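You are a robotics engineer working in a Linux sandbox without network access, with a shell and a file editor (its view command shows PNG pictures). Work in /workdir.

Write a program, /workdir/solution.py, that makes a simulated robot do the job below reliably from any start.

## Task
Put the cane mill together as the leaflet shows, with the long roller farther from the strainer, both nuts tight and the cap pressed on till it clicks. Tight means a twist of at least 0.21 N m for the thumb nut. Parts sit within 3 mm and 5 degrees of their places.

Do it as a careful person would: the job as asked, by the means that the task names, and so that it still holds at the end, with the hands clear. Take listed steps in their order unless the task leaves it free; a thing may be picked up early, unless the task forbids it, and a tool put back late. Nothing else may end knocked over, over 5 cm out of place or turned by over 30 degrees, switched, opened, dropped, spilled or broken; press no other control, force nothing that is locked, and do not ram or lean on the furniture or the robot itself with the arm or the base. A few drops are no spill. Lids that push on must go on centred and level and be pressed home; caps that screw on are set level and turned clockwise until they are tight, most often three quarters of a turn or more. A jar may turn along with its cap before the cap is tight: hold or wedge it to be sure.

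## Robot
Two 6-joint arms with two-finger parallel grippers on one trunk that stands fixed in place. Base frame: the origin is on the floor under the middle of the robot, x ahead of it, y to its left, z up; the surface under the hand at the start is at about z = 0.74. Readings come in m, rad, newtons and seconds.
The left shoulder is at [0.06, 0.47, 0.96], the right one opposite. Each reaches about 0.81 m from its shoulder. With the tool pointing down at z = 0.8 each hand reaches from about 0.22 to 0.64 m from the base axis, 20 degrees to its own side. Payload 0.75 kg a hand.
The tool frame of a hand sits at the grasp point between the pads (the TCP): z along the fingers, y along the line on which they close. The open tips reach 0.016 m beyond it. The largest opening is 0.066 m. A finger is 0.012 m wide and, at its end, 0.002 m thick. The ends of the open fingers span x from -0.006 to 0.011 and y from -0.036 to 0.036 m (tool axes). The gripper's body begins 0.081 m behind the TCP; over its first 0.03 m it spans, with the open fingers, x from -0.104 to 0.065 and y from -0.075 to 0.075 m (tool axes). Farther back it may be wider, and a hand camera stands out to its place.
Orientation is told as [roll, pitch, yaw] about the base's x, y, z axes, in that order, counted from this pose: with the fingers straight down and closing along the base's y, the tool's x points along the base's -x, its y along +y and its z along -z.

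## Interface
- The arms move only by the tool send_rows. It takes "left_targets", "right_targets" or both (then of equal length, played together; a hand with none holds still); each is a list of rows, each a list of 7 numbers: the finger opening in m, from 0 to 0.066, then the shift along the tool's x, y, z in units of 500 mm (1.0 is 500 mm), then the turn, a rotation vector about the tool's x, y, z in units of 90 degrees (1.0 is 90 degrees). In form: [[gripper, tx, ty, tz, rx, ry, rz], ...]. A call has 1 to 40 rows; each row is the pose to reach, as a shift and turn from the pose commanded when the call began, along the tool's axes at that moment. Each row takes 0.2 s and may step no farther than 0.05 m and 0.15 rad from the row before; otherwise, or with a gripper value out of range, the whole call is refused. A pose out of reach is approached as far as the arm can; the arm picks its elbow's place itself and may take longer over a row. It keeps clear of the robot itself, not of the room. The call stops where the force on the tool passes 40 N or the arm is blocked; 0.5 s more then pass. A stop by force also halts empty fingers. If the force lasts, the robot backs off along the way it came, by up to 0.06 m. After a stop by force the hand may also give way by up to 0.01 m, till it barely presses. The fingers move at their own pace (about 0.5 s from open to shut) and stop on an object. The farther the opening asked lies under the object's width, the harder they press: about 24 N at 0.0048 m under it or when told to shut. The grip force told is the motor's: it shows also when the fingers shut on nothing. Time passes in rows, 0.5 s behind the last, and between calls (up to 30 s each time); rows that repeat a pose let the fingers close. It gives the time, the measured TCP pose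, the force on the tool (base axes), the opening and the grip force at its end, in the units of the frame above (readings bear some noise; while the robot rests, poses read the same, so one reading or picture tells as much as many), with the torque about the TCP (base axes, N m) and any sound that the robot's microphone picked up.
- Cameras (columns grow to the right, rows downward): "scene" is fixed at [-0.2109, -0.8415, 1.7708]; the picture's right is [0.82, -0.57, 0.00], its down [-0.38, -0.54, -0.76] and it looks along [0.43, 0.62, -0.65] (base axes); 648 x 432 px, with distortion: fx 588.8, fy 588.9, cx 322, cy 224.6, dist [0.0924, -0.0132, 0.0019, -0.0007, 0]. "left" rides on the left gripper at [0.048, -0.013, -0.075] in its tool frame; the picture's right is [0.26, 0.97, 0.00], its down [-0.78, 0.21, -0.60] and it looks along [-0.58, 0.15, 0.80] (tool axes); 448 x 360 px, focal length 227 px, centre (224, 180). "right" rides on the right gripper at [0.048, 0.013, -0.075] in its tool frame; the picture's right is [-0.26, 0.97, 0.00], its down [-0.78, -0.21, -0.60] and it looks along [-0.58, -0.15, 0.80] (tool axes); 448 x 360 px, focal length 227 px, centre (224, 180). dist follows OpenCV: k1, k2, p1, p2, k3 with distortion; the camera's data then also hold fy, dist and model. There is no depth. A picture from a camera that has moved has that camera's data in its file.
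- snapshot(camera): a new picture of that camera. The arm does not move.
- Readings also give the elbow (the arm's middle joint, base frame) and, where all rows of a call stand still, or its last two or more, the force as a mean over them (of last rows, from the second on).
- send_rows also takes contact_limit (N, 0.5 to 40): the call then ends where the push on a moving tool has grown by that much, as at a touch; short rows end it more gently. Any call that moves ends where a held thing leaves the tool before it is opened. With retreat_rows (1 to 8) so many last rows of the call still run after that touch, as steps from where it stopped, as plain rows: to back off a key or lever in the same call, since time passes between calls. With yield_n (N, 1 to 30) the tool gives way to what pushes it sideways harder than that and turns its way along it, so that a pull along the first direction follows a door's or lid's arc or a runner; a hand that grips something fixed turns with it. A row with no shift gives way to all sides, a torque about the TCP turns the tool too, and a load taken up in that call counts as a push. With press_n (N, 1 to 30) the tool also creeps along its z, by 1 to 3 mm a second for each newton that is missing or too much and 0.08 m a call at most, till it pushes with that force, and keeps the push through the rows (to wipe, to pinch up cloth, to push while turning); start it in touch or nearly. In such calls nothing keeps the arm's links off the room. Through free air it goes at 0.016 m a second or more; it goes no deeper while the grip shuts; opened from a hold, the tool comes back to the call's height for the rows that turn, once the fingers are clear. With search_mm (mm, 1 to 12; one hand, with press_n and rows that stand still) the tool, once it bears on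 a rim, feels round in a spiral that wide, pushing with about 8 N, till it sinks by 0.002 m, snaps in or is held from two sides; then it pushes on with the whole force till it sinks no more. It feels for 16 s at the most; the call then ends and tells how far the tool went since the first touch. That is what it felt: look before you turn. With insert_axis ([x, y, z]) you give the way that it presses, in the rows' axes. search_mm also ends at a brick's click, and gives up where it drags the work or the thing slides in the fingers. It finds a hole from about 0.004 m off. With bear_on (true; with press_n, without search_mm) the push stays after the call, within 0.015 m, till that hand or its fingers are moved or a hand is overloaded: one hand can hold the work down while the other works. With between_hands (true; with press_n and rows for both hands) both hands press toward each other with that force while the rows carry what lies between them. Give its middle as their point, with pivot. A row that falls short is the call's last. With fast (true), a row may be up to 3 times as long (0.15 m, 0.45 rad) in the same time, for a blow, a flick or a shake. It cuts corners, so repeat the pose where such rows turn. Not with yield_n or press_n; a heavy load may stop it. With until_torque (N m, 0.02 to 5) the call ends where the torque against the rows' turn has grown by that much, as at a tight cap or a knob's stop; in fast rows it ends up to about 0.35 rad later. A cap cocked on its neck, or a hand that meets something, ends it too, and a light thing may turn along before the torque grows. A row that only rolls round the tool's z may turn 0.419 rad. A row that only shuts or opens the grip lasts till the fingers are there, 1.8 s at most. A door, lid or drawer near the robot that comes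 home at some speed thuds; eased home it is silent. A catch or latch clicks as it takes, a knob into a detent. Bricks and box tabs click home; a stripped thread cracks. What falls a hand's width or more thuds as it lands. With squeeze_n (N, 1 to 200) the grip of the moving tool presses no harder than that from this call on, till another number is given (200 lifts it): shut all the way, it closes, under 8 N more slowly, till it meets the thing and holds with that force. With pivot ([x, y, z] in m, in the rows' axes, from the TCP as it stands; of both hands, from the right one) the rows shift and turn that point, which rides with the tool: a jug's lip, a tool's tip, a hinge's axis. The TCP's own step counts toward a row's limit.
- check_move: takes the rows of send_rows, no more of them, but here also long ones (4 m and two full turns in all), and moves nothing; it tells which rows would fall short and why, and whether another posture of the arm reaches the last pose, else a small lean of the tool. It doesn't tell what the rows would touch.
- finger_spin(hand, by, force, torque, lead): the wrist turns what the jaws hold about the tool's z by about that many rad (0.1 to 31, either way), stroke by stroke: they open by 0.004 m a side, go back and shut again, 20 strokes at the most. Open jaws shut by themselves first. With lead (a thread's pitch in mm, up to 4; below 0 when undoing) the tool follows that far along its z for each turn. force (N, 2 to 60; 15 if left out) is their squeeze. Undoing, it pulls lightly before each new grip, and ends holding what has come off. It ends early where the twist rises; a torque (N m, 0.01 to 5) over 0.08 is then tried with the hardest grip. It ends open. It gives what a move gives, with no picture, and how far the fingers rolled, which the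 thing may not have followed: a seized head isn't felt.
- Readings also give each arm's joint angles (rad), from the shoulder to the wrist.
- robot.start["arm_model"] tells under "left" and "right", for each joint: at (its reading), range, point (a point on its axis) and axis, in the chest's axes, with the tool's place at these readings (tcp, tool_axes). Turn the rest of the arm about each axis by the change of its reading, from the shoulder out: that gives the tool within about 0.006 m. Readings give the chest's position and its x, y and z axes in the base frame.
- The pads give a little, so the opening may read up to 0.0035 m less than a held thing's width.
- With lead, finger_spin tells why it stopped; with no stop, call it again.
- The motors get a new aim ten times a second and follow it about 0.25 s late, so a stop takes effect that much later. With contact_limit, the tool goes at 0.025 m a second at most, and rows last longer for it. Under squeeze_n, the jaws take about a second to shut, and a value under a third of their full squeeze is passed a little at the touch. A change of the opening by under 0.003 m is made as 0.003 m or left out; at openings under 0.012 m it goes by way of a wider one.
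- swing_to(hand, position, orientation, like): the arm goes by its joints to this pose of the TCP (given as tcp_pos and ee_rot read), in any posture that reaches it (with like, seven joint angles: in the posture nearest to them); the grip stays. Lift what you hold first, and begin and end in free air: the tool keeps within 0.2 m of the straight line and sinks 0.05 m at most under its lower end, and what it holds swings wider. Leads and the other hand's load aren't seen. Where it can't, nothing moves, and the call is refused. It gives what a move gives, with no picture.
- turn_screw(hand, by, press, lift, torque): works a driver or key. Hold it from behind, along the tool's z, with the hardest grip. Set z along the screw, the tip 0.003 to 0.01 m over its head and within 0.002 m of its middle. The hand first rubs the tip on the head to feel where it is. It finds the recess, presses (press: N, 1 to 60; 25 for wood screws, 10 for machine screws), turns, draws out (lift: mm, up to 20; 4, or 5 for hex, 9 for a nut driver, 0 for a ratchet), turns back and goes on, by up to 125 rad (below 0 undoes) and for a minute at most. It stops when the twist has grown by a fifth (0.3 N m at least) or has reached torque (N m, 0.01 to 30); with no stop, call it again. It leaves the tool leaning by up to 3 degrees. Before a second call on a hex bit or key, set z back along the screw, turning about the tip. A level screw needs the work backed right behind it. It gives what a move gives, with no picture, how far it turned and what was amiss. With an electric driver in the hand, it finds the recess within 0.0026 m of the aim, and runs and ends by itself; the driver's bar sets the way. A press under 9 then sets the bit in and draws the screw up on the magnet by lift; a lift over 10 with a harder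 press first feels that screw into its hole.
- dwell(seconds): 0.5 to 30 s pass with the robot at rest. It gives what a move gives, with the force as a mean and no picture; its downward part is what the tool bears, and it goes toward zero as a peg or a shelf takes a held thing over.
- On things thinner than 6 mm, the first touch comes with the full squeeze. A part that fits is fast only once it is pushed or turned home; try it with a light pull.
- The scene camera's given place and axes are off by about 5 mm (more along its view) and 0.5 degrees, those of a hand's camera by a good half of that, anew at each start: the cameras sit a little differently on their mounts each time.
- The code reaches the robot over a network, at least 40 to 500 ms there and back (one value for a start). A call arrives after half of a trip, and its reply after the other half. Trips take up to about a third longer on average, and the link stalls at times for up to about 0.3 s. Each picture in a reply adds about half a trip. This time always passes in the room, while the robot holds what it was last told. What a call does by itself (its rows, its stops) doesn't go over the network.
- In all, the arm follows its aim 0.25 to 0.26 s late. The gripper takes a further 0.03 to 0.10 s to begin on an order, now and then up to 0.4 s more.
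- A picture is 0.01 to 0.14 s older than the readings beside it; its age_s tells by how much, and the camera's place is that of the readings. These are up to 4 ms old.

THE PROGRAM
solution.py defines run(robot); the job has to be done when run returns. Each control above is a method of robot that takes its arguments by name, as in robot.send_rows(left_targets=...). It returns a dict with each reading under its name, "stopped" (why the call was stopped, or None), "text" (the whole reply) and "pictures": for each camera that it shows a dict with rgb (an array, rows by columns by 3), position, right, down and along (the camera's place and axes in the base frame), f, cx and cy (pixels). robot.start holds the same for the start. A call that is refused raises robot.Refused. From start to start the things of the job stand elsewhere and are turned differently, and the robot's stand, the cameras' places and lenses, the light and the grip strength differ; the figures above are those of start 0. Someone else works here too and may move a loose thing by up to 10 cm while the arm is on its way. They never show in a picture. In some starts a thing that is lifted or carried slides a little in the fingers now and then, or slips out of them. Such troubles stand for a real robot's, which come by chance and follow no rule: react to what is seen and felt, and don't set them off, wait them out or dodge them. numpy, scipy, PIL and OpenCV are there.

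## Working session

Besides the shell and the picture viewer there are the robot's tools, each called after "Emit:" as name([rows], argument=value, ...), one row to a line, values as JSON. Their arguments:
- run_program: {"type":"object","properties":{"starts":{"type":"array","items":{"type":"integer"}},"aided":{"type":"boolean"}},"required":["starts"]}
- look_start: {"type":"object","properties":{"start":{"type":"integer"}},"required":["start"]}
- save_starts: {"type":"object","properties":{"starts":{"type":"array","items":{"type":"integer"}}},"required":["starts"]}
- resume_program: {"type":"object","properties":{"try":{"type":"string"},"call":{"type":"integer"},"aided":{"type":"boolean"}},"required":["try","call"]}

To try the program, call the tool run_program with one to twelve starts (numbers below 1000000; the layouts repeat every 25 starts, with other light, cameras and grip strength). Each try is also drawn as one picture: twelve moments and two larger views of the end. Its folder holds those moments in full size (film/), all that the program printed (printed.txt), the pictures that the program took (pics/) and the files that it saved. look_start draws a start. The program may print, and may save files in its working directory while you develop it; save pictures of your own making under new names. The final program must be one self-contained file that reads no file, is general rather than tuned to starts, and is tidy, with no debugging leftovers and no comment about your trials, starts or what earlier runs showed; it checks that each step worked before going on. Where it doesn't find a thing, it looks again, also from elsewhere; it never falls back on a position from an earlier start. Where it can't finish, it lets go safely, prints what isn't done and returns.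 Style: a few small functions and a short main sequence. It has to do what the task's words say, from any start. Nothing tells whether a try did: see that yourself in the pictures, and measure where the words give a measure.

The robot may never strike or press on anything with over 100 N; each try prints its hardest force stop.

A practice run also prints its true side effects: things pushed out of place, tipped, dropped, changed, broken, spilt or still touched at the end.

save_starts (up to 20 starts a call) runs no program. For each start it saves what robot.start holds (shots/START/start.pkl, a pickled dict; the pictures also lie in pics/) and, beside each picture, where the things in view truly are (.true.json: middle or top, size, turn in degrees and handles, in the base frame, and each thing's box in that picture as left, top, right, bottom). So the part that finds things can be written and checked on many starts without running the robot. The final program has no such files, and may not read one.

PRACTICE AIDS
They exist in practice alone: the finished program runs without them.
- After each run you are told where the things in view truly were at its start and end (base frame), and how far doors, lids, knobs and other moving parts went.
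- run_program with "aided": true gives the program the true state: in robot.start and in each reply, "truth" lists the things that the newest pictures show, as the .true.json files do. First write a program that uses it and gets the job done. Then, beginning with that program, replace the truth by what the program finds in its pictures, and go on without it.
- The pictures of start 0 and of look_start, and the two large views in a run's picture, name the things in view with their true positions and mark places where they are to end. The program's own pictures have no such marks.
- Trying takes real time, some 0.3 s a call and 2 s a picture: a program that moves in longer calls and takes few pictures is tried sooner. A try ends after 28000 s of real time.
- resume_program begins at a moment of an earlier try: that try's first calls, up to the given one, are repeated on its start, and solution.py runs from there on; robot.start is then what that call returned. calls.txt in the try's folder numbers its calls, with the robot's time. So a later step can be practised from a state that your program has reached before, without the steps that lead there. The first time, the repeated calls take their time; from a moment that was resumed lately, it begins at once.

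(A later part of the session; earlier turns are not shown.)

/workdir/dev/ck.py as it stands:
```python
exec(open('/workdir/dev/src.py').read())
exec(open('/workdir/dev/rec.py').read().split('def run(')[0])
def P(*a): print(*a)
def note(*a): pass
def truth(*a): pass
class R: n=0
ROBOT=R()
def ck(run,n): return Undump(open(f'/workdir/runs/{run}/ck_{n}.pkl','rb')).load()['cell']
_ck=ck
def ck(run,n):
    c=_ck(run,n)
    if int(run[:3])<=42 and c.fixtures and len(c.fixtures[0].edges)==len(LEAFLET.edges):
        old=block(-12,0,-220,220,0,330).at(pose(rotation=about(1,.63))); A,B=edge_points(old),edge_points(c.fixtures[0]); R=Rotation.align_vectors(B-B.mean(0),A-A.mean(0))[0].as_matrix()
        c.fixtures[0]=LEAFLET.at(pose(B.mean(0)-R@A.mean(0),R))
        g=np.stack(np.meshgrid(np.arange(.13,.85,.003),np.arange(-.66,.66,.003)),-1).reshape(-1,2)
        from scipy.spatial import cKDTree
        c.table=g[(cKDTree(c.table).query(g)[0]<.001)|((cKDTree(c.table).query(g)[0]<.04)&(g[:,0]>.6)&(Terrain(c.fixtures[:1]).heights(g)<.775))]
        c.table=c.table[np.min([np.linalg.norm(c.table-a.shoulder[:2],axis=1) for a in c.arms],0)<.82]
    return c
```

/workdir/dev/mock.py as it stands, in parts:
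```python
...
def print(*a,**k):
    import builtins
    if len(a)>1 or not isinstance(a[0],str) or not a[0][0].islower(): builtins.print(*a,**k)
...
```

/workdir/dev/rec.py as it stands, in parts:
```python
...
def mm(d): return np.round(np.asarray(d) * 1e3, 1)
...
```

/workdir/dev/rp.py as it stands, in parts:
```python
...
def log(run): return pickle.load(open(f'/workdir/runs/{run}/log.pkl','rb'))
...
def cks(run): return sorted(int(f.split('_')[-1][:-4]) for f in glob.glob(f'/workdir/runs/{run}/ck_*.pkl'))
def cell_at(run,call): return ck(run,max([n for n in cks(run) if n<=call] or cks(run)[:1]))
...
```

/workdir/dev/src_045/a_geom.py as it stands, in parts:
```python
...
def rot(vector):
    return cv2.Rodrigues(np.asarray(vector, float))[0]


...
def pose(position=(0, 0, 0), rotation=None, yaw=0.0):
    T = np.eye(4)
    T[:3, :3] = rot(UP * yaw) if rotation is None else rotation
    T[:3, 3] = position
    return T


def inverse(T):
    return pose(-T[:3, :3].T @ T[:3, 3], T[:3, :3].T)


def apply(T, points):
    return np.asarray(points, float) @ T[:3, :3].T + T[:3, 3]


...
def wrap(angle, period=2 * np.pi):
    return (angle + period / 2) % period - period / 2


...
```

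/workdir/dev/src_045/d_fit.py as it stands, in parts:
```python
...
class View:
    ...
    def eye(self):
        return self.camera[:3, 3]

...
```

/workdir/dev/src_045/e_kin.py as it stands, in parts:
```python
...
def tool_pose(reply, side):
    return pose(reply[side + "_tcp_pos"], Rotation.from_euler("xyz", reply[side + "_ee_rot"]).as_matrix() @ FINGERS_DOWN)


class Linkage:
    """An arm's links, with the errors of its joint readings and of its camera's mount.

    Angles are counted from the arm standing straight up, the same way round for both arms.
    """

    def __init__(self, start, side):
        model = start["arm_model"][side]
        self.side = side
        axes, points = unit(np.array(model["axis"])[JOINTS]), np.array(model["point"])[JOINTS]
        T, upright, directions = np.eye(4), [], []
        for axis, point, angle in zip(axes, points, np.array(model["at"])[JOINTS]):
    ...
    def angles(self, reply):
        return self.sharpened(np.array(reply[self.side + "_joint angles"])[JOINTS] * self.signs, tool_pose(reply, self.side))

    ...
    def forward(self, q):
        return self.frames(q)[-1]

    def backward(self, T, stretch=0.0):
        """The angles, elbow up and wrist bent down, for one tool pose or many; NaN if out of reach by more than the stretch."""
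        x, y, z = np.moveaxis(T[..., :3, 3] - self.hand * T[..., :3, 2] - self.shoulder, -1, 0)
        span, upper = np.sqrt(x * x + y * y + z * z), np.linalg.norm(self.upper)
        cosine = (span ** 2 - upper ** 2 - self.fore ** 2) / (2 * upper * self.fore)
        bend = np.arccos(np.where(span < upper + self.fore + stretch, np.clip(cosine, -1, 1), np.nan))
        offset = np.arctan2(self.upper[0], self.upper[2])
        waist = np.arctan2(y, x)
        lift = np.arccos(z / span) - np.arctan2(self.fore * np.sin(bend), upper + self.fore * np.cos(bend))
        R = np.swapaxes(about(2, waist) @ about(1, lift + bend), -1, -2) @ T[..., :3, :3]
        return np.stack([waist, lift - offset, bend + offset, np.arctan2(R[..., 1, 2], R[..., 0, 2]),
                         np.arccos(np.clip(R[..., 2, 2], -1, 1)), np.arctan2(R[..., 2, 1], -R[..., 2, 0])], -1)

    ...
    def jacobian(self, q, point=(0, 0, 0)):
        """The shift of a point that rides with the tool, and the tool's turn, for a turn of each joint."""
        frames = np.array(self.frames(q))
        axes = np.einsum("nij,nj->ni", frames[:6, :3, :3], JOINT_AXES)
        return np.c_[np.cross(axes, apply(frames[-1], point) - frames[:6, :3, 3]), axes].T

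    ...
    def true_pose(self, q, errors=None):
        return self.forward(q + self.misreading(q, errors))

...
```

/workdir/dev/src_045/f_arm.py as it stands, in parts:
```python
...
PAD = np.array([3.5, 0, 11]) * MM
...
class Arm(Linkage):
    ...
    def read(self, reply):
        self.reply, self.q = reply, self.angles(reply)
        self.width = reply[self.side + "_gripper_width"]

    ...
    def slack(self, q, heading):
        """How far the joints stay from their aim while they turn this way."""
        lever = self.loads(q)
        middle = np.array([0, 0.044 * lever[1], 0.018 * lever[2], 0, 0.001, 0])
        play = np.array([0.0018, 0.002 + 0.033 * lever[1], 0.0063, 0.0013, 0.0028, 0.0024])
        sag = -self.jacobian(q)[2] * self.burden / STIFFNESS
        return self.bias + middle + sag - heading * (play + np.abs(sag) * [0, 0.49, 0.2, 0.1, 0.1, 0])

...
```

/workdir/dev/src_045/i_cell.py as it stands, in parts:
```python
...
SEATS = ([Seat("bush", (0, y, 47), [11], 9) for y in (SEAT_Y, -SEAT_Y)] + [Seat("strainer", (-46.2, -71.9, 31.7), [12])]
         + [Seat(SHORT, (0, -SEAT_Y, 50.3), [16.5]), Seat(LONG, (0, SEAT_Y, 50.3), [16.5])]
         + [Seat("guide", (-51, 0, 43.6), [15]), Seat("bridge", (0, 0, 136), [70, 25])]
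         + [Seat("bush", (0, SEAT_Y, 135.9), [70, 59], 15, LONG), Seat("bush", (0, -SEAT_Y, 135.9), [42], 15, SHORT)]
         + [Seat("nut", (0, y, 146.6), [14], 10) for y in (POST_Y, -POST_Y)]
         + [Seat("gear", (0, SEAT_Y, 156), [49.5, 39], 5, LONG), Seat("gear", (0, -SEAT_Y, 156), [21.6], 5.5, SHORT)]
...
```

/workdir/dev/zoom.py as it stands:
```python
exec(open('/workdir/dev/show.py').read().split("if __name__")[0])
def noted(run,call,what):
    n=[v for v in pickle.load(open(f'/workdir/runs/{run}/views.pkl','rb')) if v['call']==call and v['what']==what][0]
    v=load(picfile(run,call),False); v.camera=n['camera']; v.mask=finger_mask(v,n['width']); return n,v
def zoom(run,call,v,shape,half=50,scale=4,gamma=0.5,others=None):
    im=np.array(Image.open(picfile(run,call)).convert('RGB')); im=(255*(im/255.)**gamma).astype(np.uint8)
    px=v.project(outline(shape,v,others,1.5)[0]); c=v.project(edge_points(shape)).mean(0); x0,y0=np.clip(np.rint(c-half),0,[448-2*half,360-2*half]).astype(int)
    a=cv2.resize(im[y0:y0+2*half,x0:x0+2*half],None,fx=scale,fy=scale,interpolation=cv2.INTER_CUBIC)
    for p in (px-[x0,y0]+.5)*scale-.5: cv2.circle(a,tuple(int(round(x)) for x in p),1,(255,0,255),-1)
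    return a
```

```bash
cd /workdir; cat > dev/t23.py <<'E'
# nut strokes: RUN side a b : commanded vs reached, nut truth
exec(open('/workdir/dev/rp.py').read())
run,side,a,b=sys.argv[1],sys.argv[2],int(sys.argv[3]),int(sys.argv[4])
L=log(run); cell=cell_at(run,a); arm=cell.arms[side=='right']; cmd=tool_pose(L[0][2],side)
np.set_printoptions(precision=3,suppress=True,linewidth=200)
post=min((cell.mill@s.place for s in SEATS if s.kind=='nut'),key=lambda T:np.linalg.norm(T[:3,3]-np.array(L[b][2].get(side+'_tcp_pos',L[b-1][2].get(side+'_tcp_pos')))))
for n in range(1,b+1):
    name,kw,r=L[n]
    if name=='swing_to': cmd=tool_pose(r,side)
    if name!='send_rows' or side+'_targets' not in kw: continue
    rows=np.array(kw[side+'_targets']); cmd=[cmd@pose(x[1:4]*.5,rot(x[4:]*np.pi/2)) for x in rows][-1]; q=arm.angles(r)
    if n>=a:
        t=[t for t in r.get('truth') or [] if 'nut' in t['name'] and np.linalg.norm(np.array(t['centre'][:2])-post[:2,3])<.05]
        print(n,len(rows),'q',q.round(2),'lag',(1e3*(q-arm.backward(cmd,.01))).round().astype(int),'pad',mm(apply(arm.true_pose(q),PAD)-post[:3,3]),'o %.0f w %.1f'%(rows[-1,0]*1e3,r[side+'_gripper_width']*1e3),[(x['centre'][2],x['yaw'],x['tilt']) for x in t])
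    if r['stopped']: cmd=tool_pose(r,side)
E
python dev/t23.py 045_start151 right 624 632; python dev/t23.py 045_start151 right 649 657;  python dev/t23.py 045_start153 left 459 473; python dev/t23.py 045_start157 left 449 457
```

```text
624 5 q [0.68 0.61 1.18 0.01 0.93 0.05] lag [ 2 -9 -9  4  4 -5] pad [-0.7 -1.  20.5] o 42 w 41.9 [(0.902, -95.0, 0)]
625 1 q [0.69 0.61 1.19 0.01 0.93 0.05] lag [  2 -10  -6   4   2  -5] pad [-1.  -1.1 20. ] o 42 w 41.9 [(0.902, -95.0, 0)]
626 21 q [ 0.56  1.03  0.43  0.39  1.65 -1.43] lag [  8  22 -43   5  23  11] pad [-1.9  0.  15.1] o 42 w 41.9 [(0.902, -95.0, 0)]
627 5 q [ 0.56  1.02  0.41  0.39  1.65 -1.45] lag [  9  18 -31  -1  14  12] pad [ 0.7  0.  22.2] o 42 w 41.9 [(0.902, -95.0, 0)]
628 5 q [ 0.56  1.02  0.44  0.39  1.65 -1.46] lag [ 7 10 -4  1 -1  0] pad [-1.4 -1.5 16.4] o 42 w 41.9 [(0.902, -95.0, 0)]
629 5 q [ 0.56  1.03  0.42  0.4   1.66 -1.45] lag [  6  19 -12   4   5   3] pad [-1.3 -1.1 17.3] o 42 w 41.9 [(0.902, -95.0, 0)]
630 4 q [ 0.56  1.02  0.44  0.4   1.65 -1.46] lag [ 6 14 16  3 -9  0] pad [-1.9 -1.6 14.5] o 42 w 41.9 [(0.902, -95.0, 0)]
631 5 q [ 0.56  1.03  0.37  0.4   1.69 -1.43] lag [  6  19 -40   4  23  12] pad [ 0.3 -0.4 33.7] o 42 w 41.9 [(0.902, -95.0, 0)]
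632 1 q [ 0.56  1.02  0.38  0.4   1.68 -1.44] lag [  6  14 -29   6  16  10] pad [ 0.1 -0.1 33.6] o 0 w 0.0 [(0.902, -95.0, 0)]
649 5 q [0.69 0.62 1.17 0.01 0.94 0.05] lag [  4  -9 -13   2  12  -2] pad [-0.5 -0.2 19.1] o 42 w 41.6 [(0.902, -95.0, 0)]
650 1 q [0.69 0.62 1.17 0.01 0.94 0.05] lag [  4  -7 -14   2  13  -2] pad [-0.7 -0.2 18.6] o 42 w 41.6 [(0.902, -95.0, 0)]
651 22 q [ 0.56  1.02  0.42  0.4   1.65 -1.43] lag [  6  19 -49   5  28  14] pad [ 0.3 -0.1 19.5] o 42 w 41.6 [(0.902, -95.0, 0)]
652 1 q [ 0.56  1.01  0.46  0.4   1.63 -1.44] lag [  3   3 -14  13   7   7] pad [ 0.1 -0.2 19. ] o 0 w 29.4 [(0.902, -95.0, 0)]
653 6 q [ 0.56  0.98  0.5   0.4   1.6  -1.45] lag [  7  43 -10   1  18   9] pad [ 0.1  0.  19.3] o 0 w 29.4 [(0.903, -95.0, 0)]
654 35 q [ 0.81  0.96  0.52 -0.37  1.58  1.54] lag [ 2 -6 -3  6  2 -6] pad [ 1.5  1.2 25.1] o 0 w 29.4 [(0.909, 106.0, 2)]
655 1 q [ 0.82  0.96  0.53 -0.38  1.57  1.54] lag [ 4 -8  1  3 -1 -3] pad [ 1.4  1.7 25.2] o 42 w 42.4 []
656 38 q [ 0.56  1.01  0.46  0.39  1.63 -1.45] lag [ 7 -8  8  5 -8  4] pad [-1.1 -0.4 17.8] o 42 w 42.4 []
657 1 q [ 0.56  1.02  0.44  0.39  1.64 -1.44] lag [  6   3 -15   6   3   5] pad [-0.3 -0.  17.9] o 0 w 7.3 []
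459 5 q [-0.76  0.57  1.35 -0.01  0.51 -0.04] lag [-2 -9  1 -6 -1 -1] pad [-0.4 -0.5 18.9] o 42 w 42.2 [(0.902, -95.0, 0)]
460 1 q [-0.76  0.57  1.35 -0.01  0.51 -0.05] lag [-3 -8  0 -4  1 -6] pad [-0.4 -0.4 18.6] o 42 w 42.2 [(0.902, -95.0, 0)]
461 21 q [-0.96  1.01  0.53  0.64  1.44 -1.46] lag [  3  -8   8 -10  -4   6] pad [-0.7 -0.1 19. ] o 42 w 42.2 [(0.902, -95.0, 0)]
462 1 q [-0.96  1.02  0.51  0.64  1.44 -1.46] lag [  2  -2  -3 -10  -3   5] pad [-0.4 -1.7 19.4] o 0 w 28.9 [(0.902, -95.0, 0)]
463 5 q [-0.96  1.02  0.51  0.65  1.44 -1.46] lag [  1  -4 -18  -3  11  11] pad [-0.1 -1.8 19.2] o 0 w 28.9 [(0.902, -95.0, 0)]
464 39 q [-0.79  0.58  1.34  0.14  0.53 -0.26] lag [ -229  -459   847   779  -926 -1633] pad [-0.1  0.1 18.2] o 0 w 27.7 [(0.902, -152.0, 0)]
465 1 q [-0.79  0.58  1.33  0.14  0.54 -0.26] lag [ 0  0 -1  2  1 -2] pad [-0.1 -0.  18.4] o 42 w 41.8 [(0.902, -152.0, 0)]
466 1 q [-0.79  0.58  1.34  0.14  0.53 -0.27] lag [-1 -1  1  6 -2 -8] pad [ 0.  -0.  18.5] o 42 w 41.8 [(0.902, -152.0, 0)]
467 19 q [-0.96  1.06  0.46  0.65  1.48 -1.45] lag [  2  14 -44  -1  21   9] pad [ 0.1 -0.6 13.7] o 42 w 41.8 [(0.902, -152.0, 0)]
468 7 q [-0.96  1.07  0.38  0.65  1.5  -1.45] lag [  0  28 -71   0  31  20] pad [ 2.5 -4.2 28.2] o 42 w 41.8 [(0.902, -152.0, 0)]
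469 9 q [-0.96  1.09  0.31  0.65  1.53 -1.45] lag [  0  34 -91  -2  38  25] pad [ 4.4 -6.6 39.3] o 42 w 41.8 [(0.902, -152.0, 0)]
470 13 q [-0.96  1.12  0.26  0.66  1.56 -1.44] lag [   0   44 -104    4   45   25] pad [ 4.5 -5.3 37.8] o 42 w 41.8 [(0.902, -152.0, 0)]
471 17 q [-0.96  1.1   0.29  0.65  1.54 -1.46] lag [ -1  26 -74   2  32  13] pad [ 4.2 -7.9 39. ] o 42 w 41.8 [(0.902, -152.0, 0)]
472 14 q [-0.97  1.11  0.3   0.66  1.54 -1.45] lag [ -2  35 -76   4  32  17] pad [ 3.7 -4.  29. ] o 42 w 41.8 [(0.902, -152.0, 0)]
473 1 q [-0.96  1.11  0.3   0.66  1.55 -1.44] lag [ -1  28 -79   2  37  24] pad [ 3.4 -3.4 34. ] o 0 w 0.0 [(0.902, -153.0, 0)]
449 38 q [-0.68  0.98  0.5  -0.38  1.62  1.48] lag [ -2   3 -10   6  -8 -12] pad [ 2.5  1.  16.6] o 0 w 29.6 [(0.901, 62.0, 0)]
450 1 q [-0.68  0.98  0.52 -0.38  1.61  1.48] lag [ -2   1   9   4 -20  -8] pad [ 2.   1.3 11.9] o 42 w 41.5 [(0.901, 62.0, 0)]
451 38 q [-0.94  0.99  0.48  0.37  1.65 -1.52] lag [ 0  5 -8 -3  7  2] pad [-4.   0.4 19.7] o 42 w 41.5 [(0.901, 62.0, 0)]
452 5 q [-0.94  1.01  0.43  0.39  1.66 -1.5 ] lag [ -2  27 -63   1  37   5] pad [ 1.4 -2.9 21.9] o 42 w 41.5 [(0.901, 62.0, 0)]
453 5 q [-0.94  1.01  0.46  0.39  1.65 -1.53] lag [ -2  18 -30  -1   7   5] pad [-0.4 -0.7 12.9] o 42 w 41.5 [(0.901, 62.0, 0)]
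454 5 q [-0.94  1.02  0.4   0.39  1.69 -1.51] lag [ -2  32 -73  -5  35  10] pad [-0.5 -0.9 22.4] o 42 w 41.5 [(0.901, 62.0, 0)]
455 5 q [-0.94  1.03  0.45  0.4   1.66 -1.54] lag [ -2  26 -18   2  12   4] pad [0.5 1.9 7.5] o 42 w 41.5 [(0.901, 62.0, 0)]
456 7 q [-0.94  1.03  0.36  0.39  1.71 -1.51] lag [ -2  35 -79   7  38  15] pad [ 1.3 -1.8 30.6] o 42 w 41.5 [(0.901, 62.0, 0)]
457 1 q [-0.94  1.03  0.36  0.39  1.71 -1.51] lag [  0  37 -85   5  41  16] pad [ 1.7 -1.4 30.8] o 0 w 0.0 [(0.901, 64.0, 0)]
```

```bash
cd /workdir; grep -H "SETBACK.*nut" runs/04[2-4]_*/dbg.txt | grep -v "nowhere\|inject\|within" | cut -c6-100; for x in "044_start138" "044_start141"; do n=$(grep -m1 "SETBACK the fingers missed\|SETBACK the nut is not" runs/$x/dbg.txt | cut -d' ' -f1); side=$(awk -v n=$n '$1<=n && / stroke /{s=$3} END{print s}' runs/$x/dbg.txt); echo $x $n $side; python dev/t23.py $x $side $((n-8)) $n | cut -c1-170; done
```

```text
042_start103/dbg.txt:645 SETBACK the fingers missed the nut
042_start103/dbg.txt:662 SETBACK the nut is not in its seat
042_start103/dbg.txt:1308 SETBACK the nut is not where it was
042_start124/dbg.txt:679 SETBACK the fingers missed the nut
042_start124/dbg.txt:696 SETBACK the nut is not in its seat
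043_start104/dbg.txt:631 SETBACK the nut is not where it was
044_start138/dbg.txt:441 SETBACK the fingers missed the nut
044_start138/dbg.txt:457 SETBACK the nut is not in its seat
044_start138/dbg.txt:474 SETBACK the nut is not where it was
044_start141/dbg.txt:565 SETBACK the nut is upside down
044_start138 441 left
433 5 q [-1.03  1.05  0.47  0.69  1.67 -1.56] lag [  1  -7  17  -3 -10   2] pad [-0.9  0.2 17.6] o 42 w 41.9 [(0.902, -148.0, 0)]
434 1 q [-1.03  1.05  0.47  0.7   1.67 -1.55] lag [  1  -5  12   2 -10   3] pad [-0.2 -0.2 18.3] o 0 w 29.7 [(0.903, -149.0, 0)]
435 5 q [-1.03  1.05  0.47  0.7   1.66 -1.56] lag [ 1 -9 -3 -1  1  6] pad [-0.1 -0.1 18.4] o 0 w 29.7 [(0.903, -149.0, 0)]
436 40 q [-0.6   0.9   0.74 -0.63  1.49  1.61] lag [  0 -19  11  -4  -5   0] pad [ 1.   1.5 26.1] o 0 w 29.7 [(0.91, 56.0, 2)]
437 6 q [-0.59  1.    0.54 -0.63  1.63  1.62] lag [  1 -14   0  -3   3  -8] pad [ 1.5  2.2 26.4] o 0 w 29.7 [(0.911, 51.0, 2)]
438 1 q [-0.59  1.    0.54 -0.63  1.63  1.63] lag [  1 -15   2  -4   2   1] pad [ 1.8  2.3 26.4] o 42 w 41.6 []
439 40 q [-1.03  0.97  0.63  0.69  1.56 -1.53] lag [  3 -20  11   2  -2   8] pad [-1.1 -0.3 19.6] o 42 w 41.6 []
440 5 q [-1.03  1.04  0.48  0.69  1.66 -1.55] lag [  2 -16   4   5  -1   3] pad [-1.4 -0.6 19.4] o 42 w 41.6 []
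441 1 q [-1.03  1.04  0.48  0.69  1.66 -1.55] lag [ -2 -14  -2   5   2   4] pad [-3.1 -2.5 20.2] o 0 w 0.0 []
044_start141Traceback (most recent call last):
  File "/workdir/dev/t23.py", line 3, in <module>
    run,side,a,b=sys.argv[1],sys.argv[2],int(sys.argv[3]),int(sys.argv[4])
                                             ~~~~~~~~^^^
IndexError: list index out of range
```

```bash
cd /workdir; cat > dev/t24.py <<'E'
# offline comparison of command-offset estimators on logged open-finger moves
exec(open('/workdir/dev/rp.py').read())
np.set_printoptions(precision=1,suppress=True,linewidth=200)
res={}
def calls(run,side,arm):
    L=log(run); cmd=tool_pose(L[0][2],side); h=np.zeros(6); last=arm.backward(cmd); out=[('stop',cmd,arm.angles(L[0][2]))]; run_=np.zeros(6); span0=last
    for n,(name,kw,r) in enumerate(L):
        if name=='swing_to': return out
        if name!='send_rows' or side+'_targets' not in kw: continue
        rows=np.array(kw[side+'_targets']); Ts=np.array([cmd@pose(x[1:4]*.5,rot(x[4:]*np.pi/2)) for x in rows]); cmd=Ts[-1]; q=arm.angles(r)
        if r['stopped']:
            cmd=tool_pose(r,side); last=q; h=np.zeros(6); out.append(('stop',cmd,q)); continue
        if 'out of reach' in r['text']: return out
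        Q=arm.backward(Ts,.05)
        if np.isnan(Q).any(): return out
        settled=len(rows)>3 and np.abs(rows[-1]-rows[-4]).max()<1e-9
        for x in Q:
            s=np.where(np.abs(x-last)>.0005,np.sign(x-last),h); run_=np.where(s==h,run_,0)+np.abs(x-last); h=s; last=x
        if settled:
            if rows[-1,0]>=.04: out.append(('free',cmd,q,h,run_.copy(),n))
            run_=np.zeros(6)
    return out
def replay(arm,seq,mode,s0=.004,s1=.02,drift=(.0002,.0005)):
    errs=[]
    for c in seq:
        q=c[2]; J=arm.jacobian(q,apply(inverse(arm.forward(q)),arm.shoulder))
        if c[0]=='stop': D=np.eye(4); Pd=J@J.T*.015**2; bias=np.zeros(6); fresh=0; continue
        _,cmd,q,h,run_,n=c; aim=arm.backward(D@cmd,.02)
        if np.isnan(aim).any(): continue
        slid=run_>[.03,.07,.04,.03,.03,.03]; lag=wrap(q-arm.slack(q,h)-aim)
        if mode=='kf': bias=bias*~slid
        e=arm.jacobian(q,PAD)[:3]@(lag-bias); fresh+=1
        if slid[1] and slid[2] and fresh>1: errs.append([*e,q[2],*(lag-bias)])
        if mode=='old': rest=np.zeros(6)
        else:
            noise=np.where(slid,s0,s1)**2; S=Pd+J*noise@J.T; rest=noise*(J.T@np.linalg.solve(S,J@lag)); Pd=Pd-Pd@np.linalg.solve(S,Pd)+np.diag(np.repeat(drift,3)**2)
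        bias=np.clip(rest,-.03,.03); D=arm.forward(aim+lag-rest)@inverse(cmd)
    return errs
seqs=[]
for d in sorted(glob.glob('/workdir/runs/04[45]_*'))[::2]:
    run=d.split('/')[-1]; cell=ck(run,cks(run)[0])
    for arm in cell.arms: arm.bias=np.zeros(6); arm.burden=0; seqs.append((arm,calls(run,arm.side,arm)))
print([len(s) for _,s in seqs])
for mode,k in [('old',{}),('kf',{}),('kf',dict(drift=(.00005,.0001))),('kf',dict(drift=(.0005,.002)))]:
    E=np.array(sum((replay(a,s,mode,**k) for a,s in seqs),[]))
    for name,m in (('bent',E[:,3]>.6),('straight',E[:,3]<=.6)):
        print(mode,k,name,m.sum(),'z mean %.1f rms %.1f p95 %.1f max %.1f'%(1e3*E[m,2].mean(),1e3*E[m,2].std(),1e3*np.percentile(abs(E[m,2]),95),1e3*abs(E[m,2]).max()),'xy p95 %.1f'%(1e3*np.percentile(np.linalg.norm(E[m,:2],axis=1),95)),'joint rms',1e3*np.sqrt((E[m,4:]**2).mean(0)))
E
python dev/t24.py
```

```text
[46, 38, 34, 103, 108, 81, 138, 97, 84, 41, 105, 154, 88, 91, 95, 168, 129, 49, 145, 72, 138, 98, 113, 53]
old {} bent 920 z mean -0.4 rms 2.6 p95 4.4 max 19.6 xy p95 3.5 joint rms [3.7 6.8 9.3 5.2 6.7 6.5]
old {} straight 134 z mean -0.3 rms 4.3 p95 5.9 max 24.2 xy p95 2.9 joint rms [ 1.7 13.5 23.1  4.1 12.4  5.6]
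kf {} bent 920 z mean -0.3 rms 1.6 p95 3.0 max 17.0 xy p95 2.7 joint rms [2.8 4.5 7.1 4.1 5.1 5. ]
kf {} straight 134 z mean -0.5 rms 1.5 p95 3.2 max 8.1 xy p95 2.1 joint rms [ 1.4  9.2 17.1  3.6  9.1  4. ]
kf {'drift': (5e-05, 0.0001)} bent 920 z mean -0.5 rms 1.7 p95 3.3 max 16.7 xy p95 2.7 joint rms [2.6 4.5 6.7 4.1 5.  4.9]
kf {'drift': (5e-05, 0.0001)} straight 134 z mean -0.7 rms 1.8 p95 3.5 max 8.4 xy p95 1.8 joint rms [ 1.3  8.3 15.4  3.8  8.5  4. ]
kf {'drift': (0.0005, 0.002)} bent 920 z mean -0.2 rms 1.7 p95 3.2 max 17.7 xy p95 2.8 joint rms [3.1 4.9 7.6 4.4 5.3 5.3]
kf {'drift': (0.0005, 0.002)} straight 134 z mean -0.4 rms 1.5 p95 3.3 max 7.6 xy p95 2.6 joint rms [ 1.5 10.4 19.4  3.6 10.1  4.2]
```

```bash
cd /workdir && wc -l src/*.py && cat src/f_arm.py
```

```text
   107 src/a_geom.py
    94 src/b_shape.py
    72 src/c_parts.py
   129 src/d_fit.py
   128 src/e_kin.py
   115 src/e_room.py
   261 src/f_arm.py
   220 src/g_plan.py
    70 src/h_calib.py
   174 src/i_cell.py
   187 src/j_find.py
   182 src/k_hold.py
   150 src/l_survey.py
   193 src/m_steps.py
   117 src/n_nuts.py
   154 src/o_main.py
  2353 total

# ---------------------------------------------------------------- moving an arm

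OPEN = 0.066
PAD = np.array([3.5, 0, 11]) * MM
ROW_SHIFT, ROW_TURN, MOST_ROWS, SETTLING_ROWS = 0.049, 0.147, 40, 3
STIFFNESS, STRAIN_SHARES = np.array([43, 265, 227, 40, 37, 10]), np.array([1, 1, 0.85, 1, 0.6, 0])
RUNG, RUNGS = 0.02, (0, 1, 3, 5, 8, 11, 14)
# The elbow's angle when it is straight, the least that it is ever sent to, and the least that it lifts to.
STRAIGHT_ELBOW, LEAST_BEND, LIFTING_BEND = 0.2, 0.33, 0.4
REVERSAL_COSTS, MOST_BIAS = np.array([3, 20, 14, 0, 0, 0]), np.array([0.03, 0.03, 0.03, 0.05, 0.05, 0.1])
FOLDING = np.array([0, -0.5, 1, 0, -0.5, 0])


def bent(q, least):
    """The joint angles with the elbow bent by this much at least, and the tool about where it was."""
    return q + max(least - q[2], 0) * FOLDING


class Arm(Linkage):
    """Moves the tool to true poses, allowing for the slack that friction leaves in each joint."""

    def __init__(self, robot, side):
        super().__init__(robot.start, side)
        self.robot, self.opening, self.burden, self.clicked = robot, OPEN, 0.0, False
        self.read(robot.start)
        self.reset()

    def reset(self):
        self.heading, self.bias, self.wanted, self.aim = np.zeros(6), np.zeros(6), self.q, self.q

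    def read(self, reply):
        self.reply, self.q = reply, self.angles(reply)
        self.width = reply[self.side + "_gripper_width"]

    @property
    def tool(self):
        return self.true_pose(self.q)

    def slack(self, q, heading):
        """How far the joints stay from their aim while they turn this way."""
        lever = self.loads(q)
        middle = np.array([0, 0.044 * lever[1], 0.018 * lever[2], 0, 0.001, 0])
        play = np.array([0.0018, 0.002 + 0.033 * lever[1], 0.0063, 0.0013, 0.0028, 0.0024])
        sag = -self.jacobian(q)[2] * self.burden / STIFFNESS
        return self.bias + middle + sag - heading * (play + np.abs(sag) * [0, 0.49, 0.2, 0.1, 0.1, 0])

    def heading_for(self, q):
        heading = np.where(np.abs(q - self.wanted) > 0.0003, np.sign(q - self.wanted), self.heading)
        return np.maximum(heading, [-1, 1 if self.burden and self.steepest > -np.inf else -1, -1, -1, -1, -1])

    def steps(self, start, end, pace):
        """Joint angles from start to end, no more than a part of a row's length apart."""
        gap = difference(self.forward(end), self.forward(start))
        most = np.where(np.arange(6) == 2, 0.25 * np.clip(min(start[2], end[2]) - STRAIGHT_ELBOW, 0.1, 0.8), 0.2)
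        count = 1 + int(max(np.linalg.norm(gap[:3]) / ROW_SHIFT, np.linalg.norm(gap[3:]) / ROW_TURN, *np.abs(end - start) / most) / pace)
        while True:
            angles = np.linspace(start, end, count + 1)
            poses = [self.forward(q) for q in angles]
            gaps = np.array([difference(a, b) for a, b in zip(poses, poses[1:])]).reshape(-1, 2, 3)
            if np.all(np.linalg.norm(gaps, axis=2) < [ROW_SHIFT, ROW_TURN]):
                return list(angles[1:])
            count += 1

    def send(self, aims, openings, **options):
        origin = inverse(self.forward(self.aim))
        shifts = [origin @ self.forward(aim) for aim in aims]
        rows = [[opening, *T[:3, 3] / 0.5, *rotvec(T) / (np.pi / 2)] for opening, T in zip(openings, shifts)]
        try:
            self.read(self.robot.send_rows(**{self.side + "_targets": np.array(rows, float).tolist()}, **options))
        except self.robot.Refused as refusal:
            raise Setback(f"a move was refused: {refusal}") from None
        self.aim, self.opening = aims[-1], openings[-1]
        self.clicked |= any(sound in str(self.reply.get("heard")) for sound in ("click", "snap"))
        if "heard" in self.reply["text"]: P('HEARD', extra(self.reply))  # dbg
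        stopped = self.reply["stopped"] or ("the arm fell short" if "out of reach" in self.reply["text"] else None)
        if self.q[2] < STRAIGHT_ELBOW - 0.04:
            stopped = self.refold()
        if stopped:
            P('STOPPED', stopped, extra(self.reply))  # dbg
            self.reset()
        return stopped

    def refold(self):
        """Brings an elbow that has swung past straight back to its usual side."""
        q = bent(self.q, 0.6) - [0, 0.04, 0, 0, 0, 0]
        T = self.forward(q)
        orientation = Rotation.from_matrix(T[:3, :3] @ FINGERS_DOWN.T).as_euler("xyz")
        with contextlib.suppress(self.robot.Refused):
            self.read(self.robot.swing_to(hand=self.side, position=T[:3, 3].tolist(), orientation=orientation.tolist(),
                                          like=np.insert(q * self.signs, 2, 0).tolist()))
        return "the elbow swung past straight"

    def follow(self, path, opening=None, pace=0.8, free=True, **options):
        """Goes through joint readings. In free air, the readings at the end correct the aim."""
        aims, opening = [self.aim], self.opening if opening is None else opening
        for q in path:
            q = np.clip(bent(q, LEAST_BEND), *(self.limits + np.outer([1, -2, 1, 1, 1, 1], [0.015, -0.015])).T)
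            self.heading = self.heading_for(q)
            taut = self.wanted - self.slack(self.wanted, self.heading)
            if np.abs(taut - aims[-1]).max() > 0.012:
                aims += self.steps(aims[-1], taut, 1.0)
            aims += self.steps(aims[-1], q - self.slack(q, self.heading), pace)
            self.wanted = q
        aims += aims[-1:] * SETTLING_ROWS
        for first in range(1, len(aims), MOST_ROWS):
            batch = aims[first:first + MOST_ROWS]
            if stopped := self.send(batch, [opening] * len(batch), **options):
                raise Setback(stopped)
        if free:
            self.relax()

    def glide(self, T, opening=None, step=0.02, **options):
        """Goes straight to a true pose."""
        start = self.true_pose(self.wanted)
        gap = difference(T, start)
        count = 1 + int(max(np.linalg.norm(gap[:3]) / step, np.linalg.norm(gap[3:]) / 0.1))
        return self.follow([self.readings_for(moved(start, gap[:3] * t, gap[3:] * t)) for t in np.arange(1, count + 1) / count],
                           opening, **options)

    @property
    def steepest(self):
        """The least angle that the shoulder can rise to. Overloaded, it can only hold and sink."""
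        return self.q[1] if self.moment(self.q + self.misreading(self.q), self.burden) > SHOULDER_TORQUE else -np.inf

    def column(self, q):
        """Readings from q upward, a rung apart: straight up where the arm can, else in the shoulder's arc or the elbow's."""
        path, steepest = [q], self.steepest
        while len(path) <= RUNGS[-1]:
            T = self.true_pose(q)
            higher = self.backward(raised(T, RUNG)) - self.misreading(q)
            if self.ease(higher) < -0.15 or higher[2] < min(q[2], LIFTING_BEND + 0.05) or (self.burden and higher[1] > q[1] - 0.008):
                higher = self.levelled(q - [0, RUNG / 0.55, 0, 0, 0, 0], T[2, :3])
            if higher[1] < steepest:
                higher = self.levelled(np.r_[q[:2], np.clip(q[2] - RUNG / 0.25, LIFTING_BEND, q[2]), q[3:]], T[2, :3])
            path.append(q := higher if self.ease(higher) > min(self.ease(q), -0.3) else q)
        return path

    def crossing(self, start, end, level, swerve):
        """Readings from start to end. A burdened shoulder rises first, a load is kept level, and the wrist may turn off to one side."""
        corners = [np.r_[start[0], end[1], start[2:]] if self.burden and end[1] < start[1] else start]
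        corners += [np.r_[start[0] + swerve, q[1:]] for q in (corners[0], end) if swerve]
        legs = [np.linspace(a, b, int(np.ceil(np.abs(b - a).max() / 0.06)) + 1)[1:] for a, b in zip([start] + corners, corners + [end])]
        path, ups = np.concatenate(legs + [[end]]), [self.true_pose(q)[2, :3] for q in (start, end)]
        return [self.levelled(q, up) if level else q for q, up in zip(path, unit(np.linspace(*ups, len(path))))]

    def crept(self, path):
        """A path as the arm will truly go it: under too heavy a load the shoulder creeps down."""
        creep = np.minimum(0.0015 * np.cumsum(np.clip(self.moment(np.array(path), self.burden) - SHOULDER_TORQUE - 1, 0, 2.5)), 0.05)
        return path + np.outer(creep, [0, 1, 0, 0, 0, 0])

    def risks(self, path, terrain, balls):
        """What each step of a path risks by closeness, by a joint's end, or by an overloaded shoulder having to rise."""
        path = np.array(path)
        stalls = (np.diff(path[:, 1], prepend=path[0, 1]) < -0.005) & (self.moment(path, self.burden) > SHOULDER_TORQUE + 0.3)
        ends = np.any((path < self.limits[:, 0]) | (path > self.limits[:, 1] + 0.02), 1)
        return 5 * np.exp(-self.clearance(terrain, np.array([self.true_pose(q) for q in path]), balls) / 0.008) + 10 * (stalls | ends)

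    def route(self, T, terrain, load, rungs):
        """The way to a tool pose that risks least, crossing over at one of these rungs: its risk, its rise and crossing, and its descent."""
        balls = gripper_balls(OPEN) if load is None else np.r_[gripper_balls(self.width), load_balls(load)]
        up, down, ways = self.column(self.q), self.column(self.readings_for(T)), []
        up_risks, down_risks = (np.minimum(risks, 1 + 9 * (risks > 10)) + 0.05 for risks in
                                (self.risks(up, terrain, balls), self.risks(down[::-1], terrain, balls)[::-1]))
        for swerve, i, j in itertools.product((0, 0.35, -0.35) if self.burden else (0,), rungs, rungs):
            risk = up_risks[:i + 1].sum() + down_risks[:j + 1].sum() + 4 * bool(swerve)
            if all(risk < way[0] for way in ways):
                across = self.crossing(up[i], down[j], load is not None, swerve)
                ways.append((risk + self.risks(self.crept(across), terrain, balls).sum(), up[1:i + 1] + across, down[:j][::-1]))
        return min(ways, key=lambda way: way[0])

    def hazard(self, T, terrain, load):
        """What a heavy load risks on its way to a tool pose, as the arm cannot lift it freely; 1 is too much."""
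        return max(self.route(T, terrain, load, RUNGS[1:])[0] - 3, 0) / 20

    def nearest(self, T, point, moving, leeway):
        """The readings that bring a point of the tool closest to its place in pose T by these joints, and the misfit."""
        q, scale = self.wanted, 1 / np.array([0.00025] * 3 + [leeway[0], *leeway])
        for _ in range(4):
            gap = difference(T @ pose(point), self.true_pose(q) @ pose(point)) * scale
            J = self.jacobian(q + self.misreading(q), point) * scale[:, None] * moving
            q = q + np.linalg.solve(J.T @ J + 4 * np.eye(6), J.T @ gap)
        return q, gap @ gap

    def nudge(self, T, point=PAD, leeway=(0.008, 0.02), opening=None, free=True):
        """A short, exact move of a point of the tool. The tool leans and turns a little rather than let a big joint turn back."""
        choices = []
        for big in itertools.product((1, 0), repeat=3):
            q, misfit = self.nearest(T, point, np.r_[big, 1, 1, 1], leeway)
            heading = self.heading_for(q)
            rising = 1e5 if q[1] < min(self.steepest, self.wanted[1]) - 0.0003 else 40 * (heading[1] < 0)
            choices.append((misfit + sum(big) + rising + (heading != self.heading) @ REVERSAL_COSTS, q))
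        q = min(choices, key=lambda choice: choice[0])[1]
        count = 1 + int(np.linalg.norm(T[:3, 3] - self.true_pose(self.wanted)[:3, 3]) / 0.003)
        return self.follow(np.linspace(self.wanted, q, count + 1)[1:], opening, free=free)

    def swayed(self, aim, point, shifts):
        """The aim changed so that the wrist shifts a point of the tool by each of these level shifts."""
        J = self.jacobian(self.q + self.misreading(self.q), point)[:2, 3:5]
        aims = np.tile(aim, (len(shifts), 1))
        aims[:, 3:5] += np.asarray(shifts)[:, :2] @ J @ np.linalg.inv(J.T @ J + 0.001 * np.eye(2))
        return list(aims)

    def wiggle(self, size, point):
        """Rubs a point of the tool about, quickly along the arm and slowly across it, where the arm is softer."""
        phase, outward = np.linspace(0, 2 * np.pi, 33)[1:, None], about(2, self.q[0])
        shifts = (size + 0.001) * np.sin(8 * phase) * outward[:, 0] + 2 * size * np.sin(phase) * outward[:, 1]
        aims = self.swayed(self.aim, point, shifts) + [self.aim] * SETTLING_ROWS
        return self.send(aims, [self.opening] * len(aims))

    def lean(self, force, point, sways=()):
        """Bears straight down with a point of the tool by straining each joint as that force would, and eases off.

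        Meanwhile the wrist sways that point by these level shifts. Gives the tool's pose under the load.
        """
        strain = self.jacobian(self.q + self.misreading(self.q), point)[2] * -force / STIFFNESS * STRAIN_SHARES
        self.heading = np.where(np.abs(strain) > 0.004, np.sign(strain), self.heading)
        rest = self.q - self.slack(self.q, self.heading)
        aims = self.steps(self.aim, rest, 1) + list(np.linspace(rest, rest + strain, 3 + int(force / 4))[1:])
        for aim in self.swayed(aims[-1], point, sways) if len(sways) else []:
            aims += list(np.linspace(aims[-1], aim, 4)[1:]) + [aim]
        aims += aims[-1:] * SETTLING_ROWS
        self.send(aims, [self.opening] * len(aims))
        pressed = self.tool
        P('  lean', force, self.reply.get(self.side + '_mean force'), extra(self.reply))  # dbg
        aims = list(np.linspace(self.aim, self.q - self.slack(self.q, self.heading), 4)[1:])
        self.send(aims, [self.opening] * len(aims))
        self.wanted = self.q
        return pressed

    def relax(self):
        """Takes the pose that the tool has come to in free air as the one wanted, and corrects the slack by it, within bounds."""
        self.wanted, self.bias = self.q, np.clip(self.bias + self.q - self.aim - self.slack(self.q, self.heading), -MOST_BIAS, MOST_BIAS)

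    def reckon_aim(self):
        """Works out the aim anew from the readings, as a stop leaves it in doubt."""
        self.bias = np.zeros(6)
        self.aim = self.q - self.slack(self.q, self.heading)

    def attainable(self, descent):
        """What is left of a descent once an overloaded shoulder has crept down; at least its end, as near as can be."""
        least = self.steepest - 0.005
        return [q for q in descent if q[1] > least] or [q - 2 * (least - q[1]) * FOLDING for q in descent[-1:]]

    def grip(self, opening, rows=3):
        self.send([self.aim] * rows, [opening] * rows)

    def view(self, picture, q):
        view = View(picture, self.mount)
        view.mask = finger_mask(view, self.width)
        view.arm, view.q, view.camera = self, q, self.true_pose(q) @ self.mount
        view.picture = picture  # dbg
        return view

    def snapshot(self):
        picture = self.robot.snapshot(camera=self.side)["pictures"][self.side]
        self.q = self.sharpened(self.q, camera_pose(picture) @ inverse(self.given_mount))
        return picture, self.q

    def look(self):
        return self.view(*self.snapshot())
```

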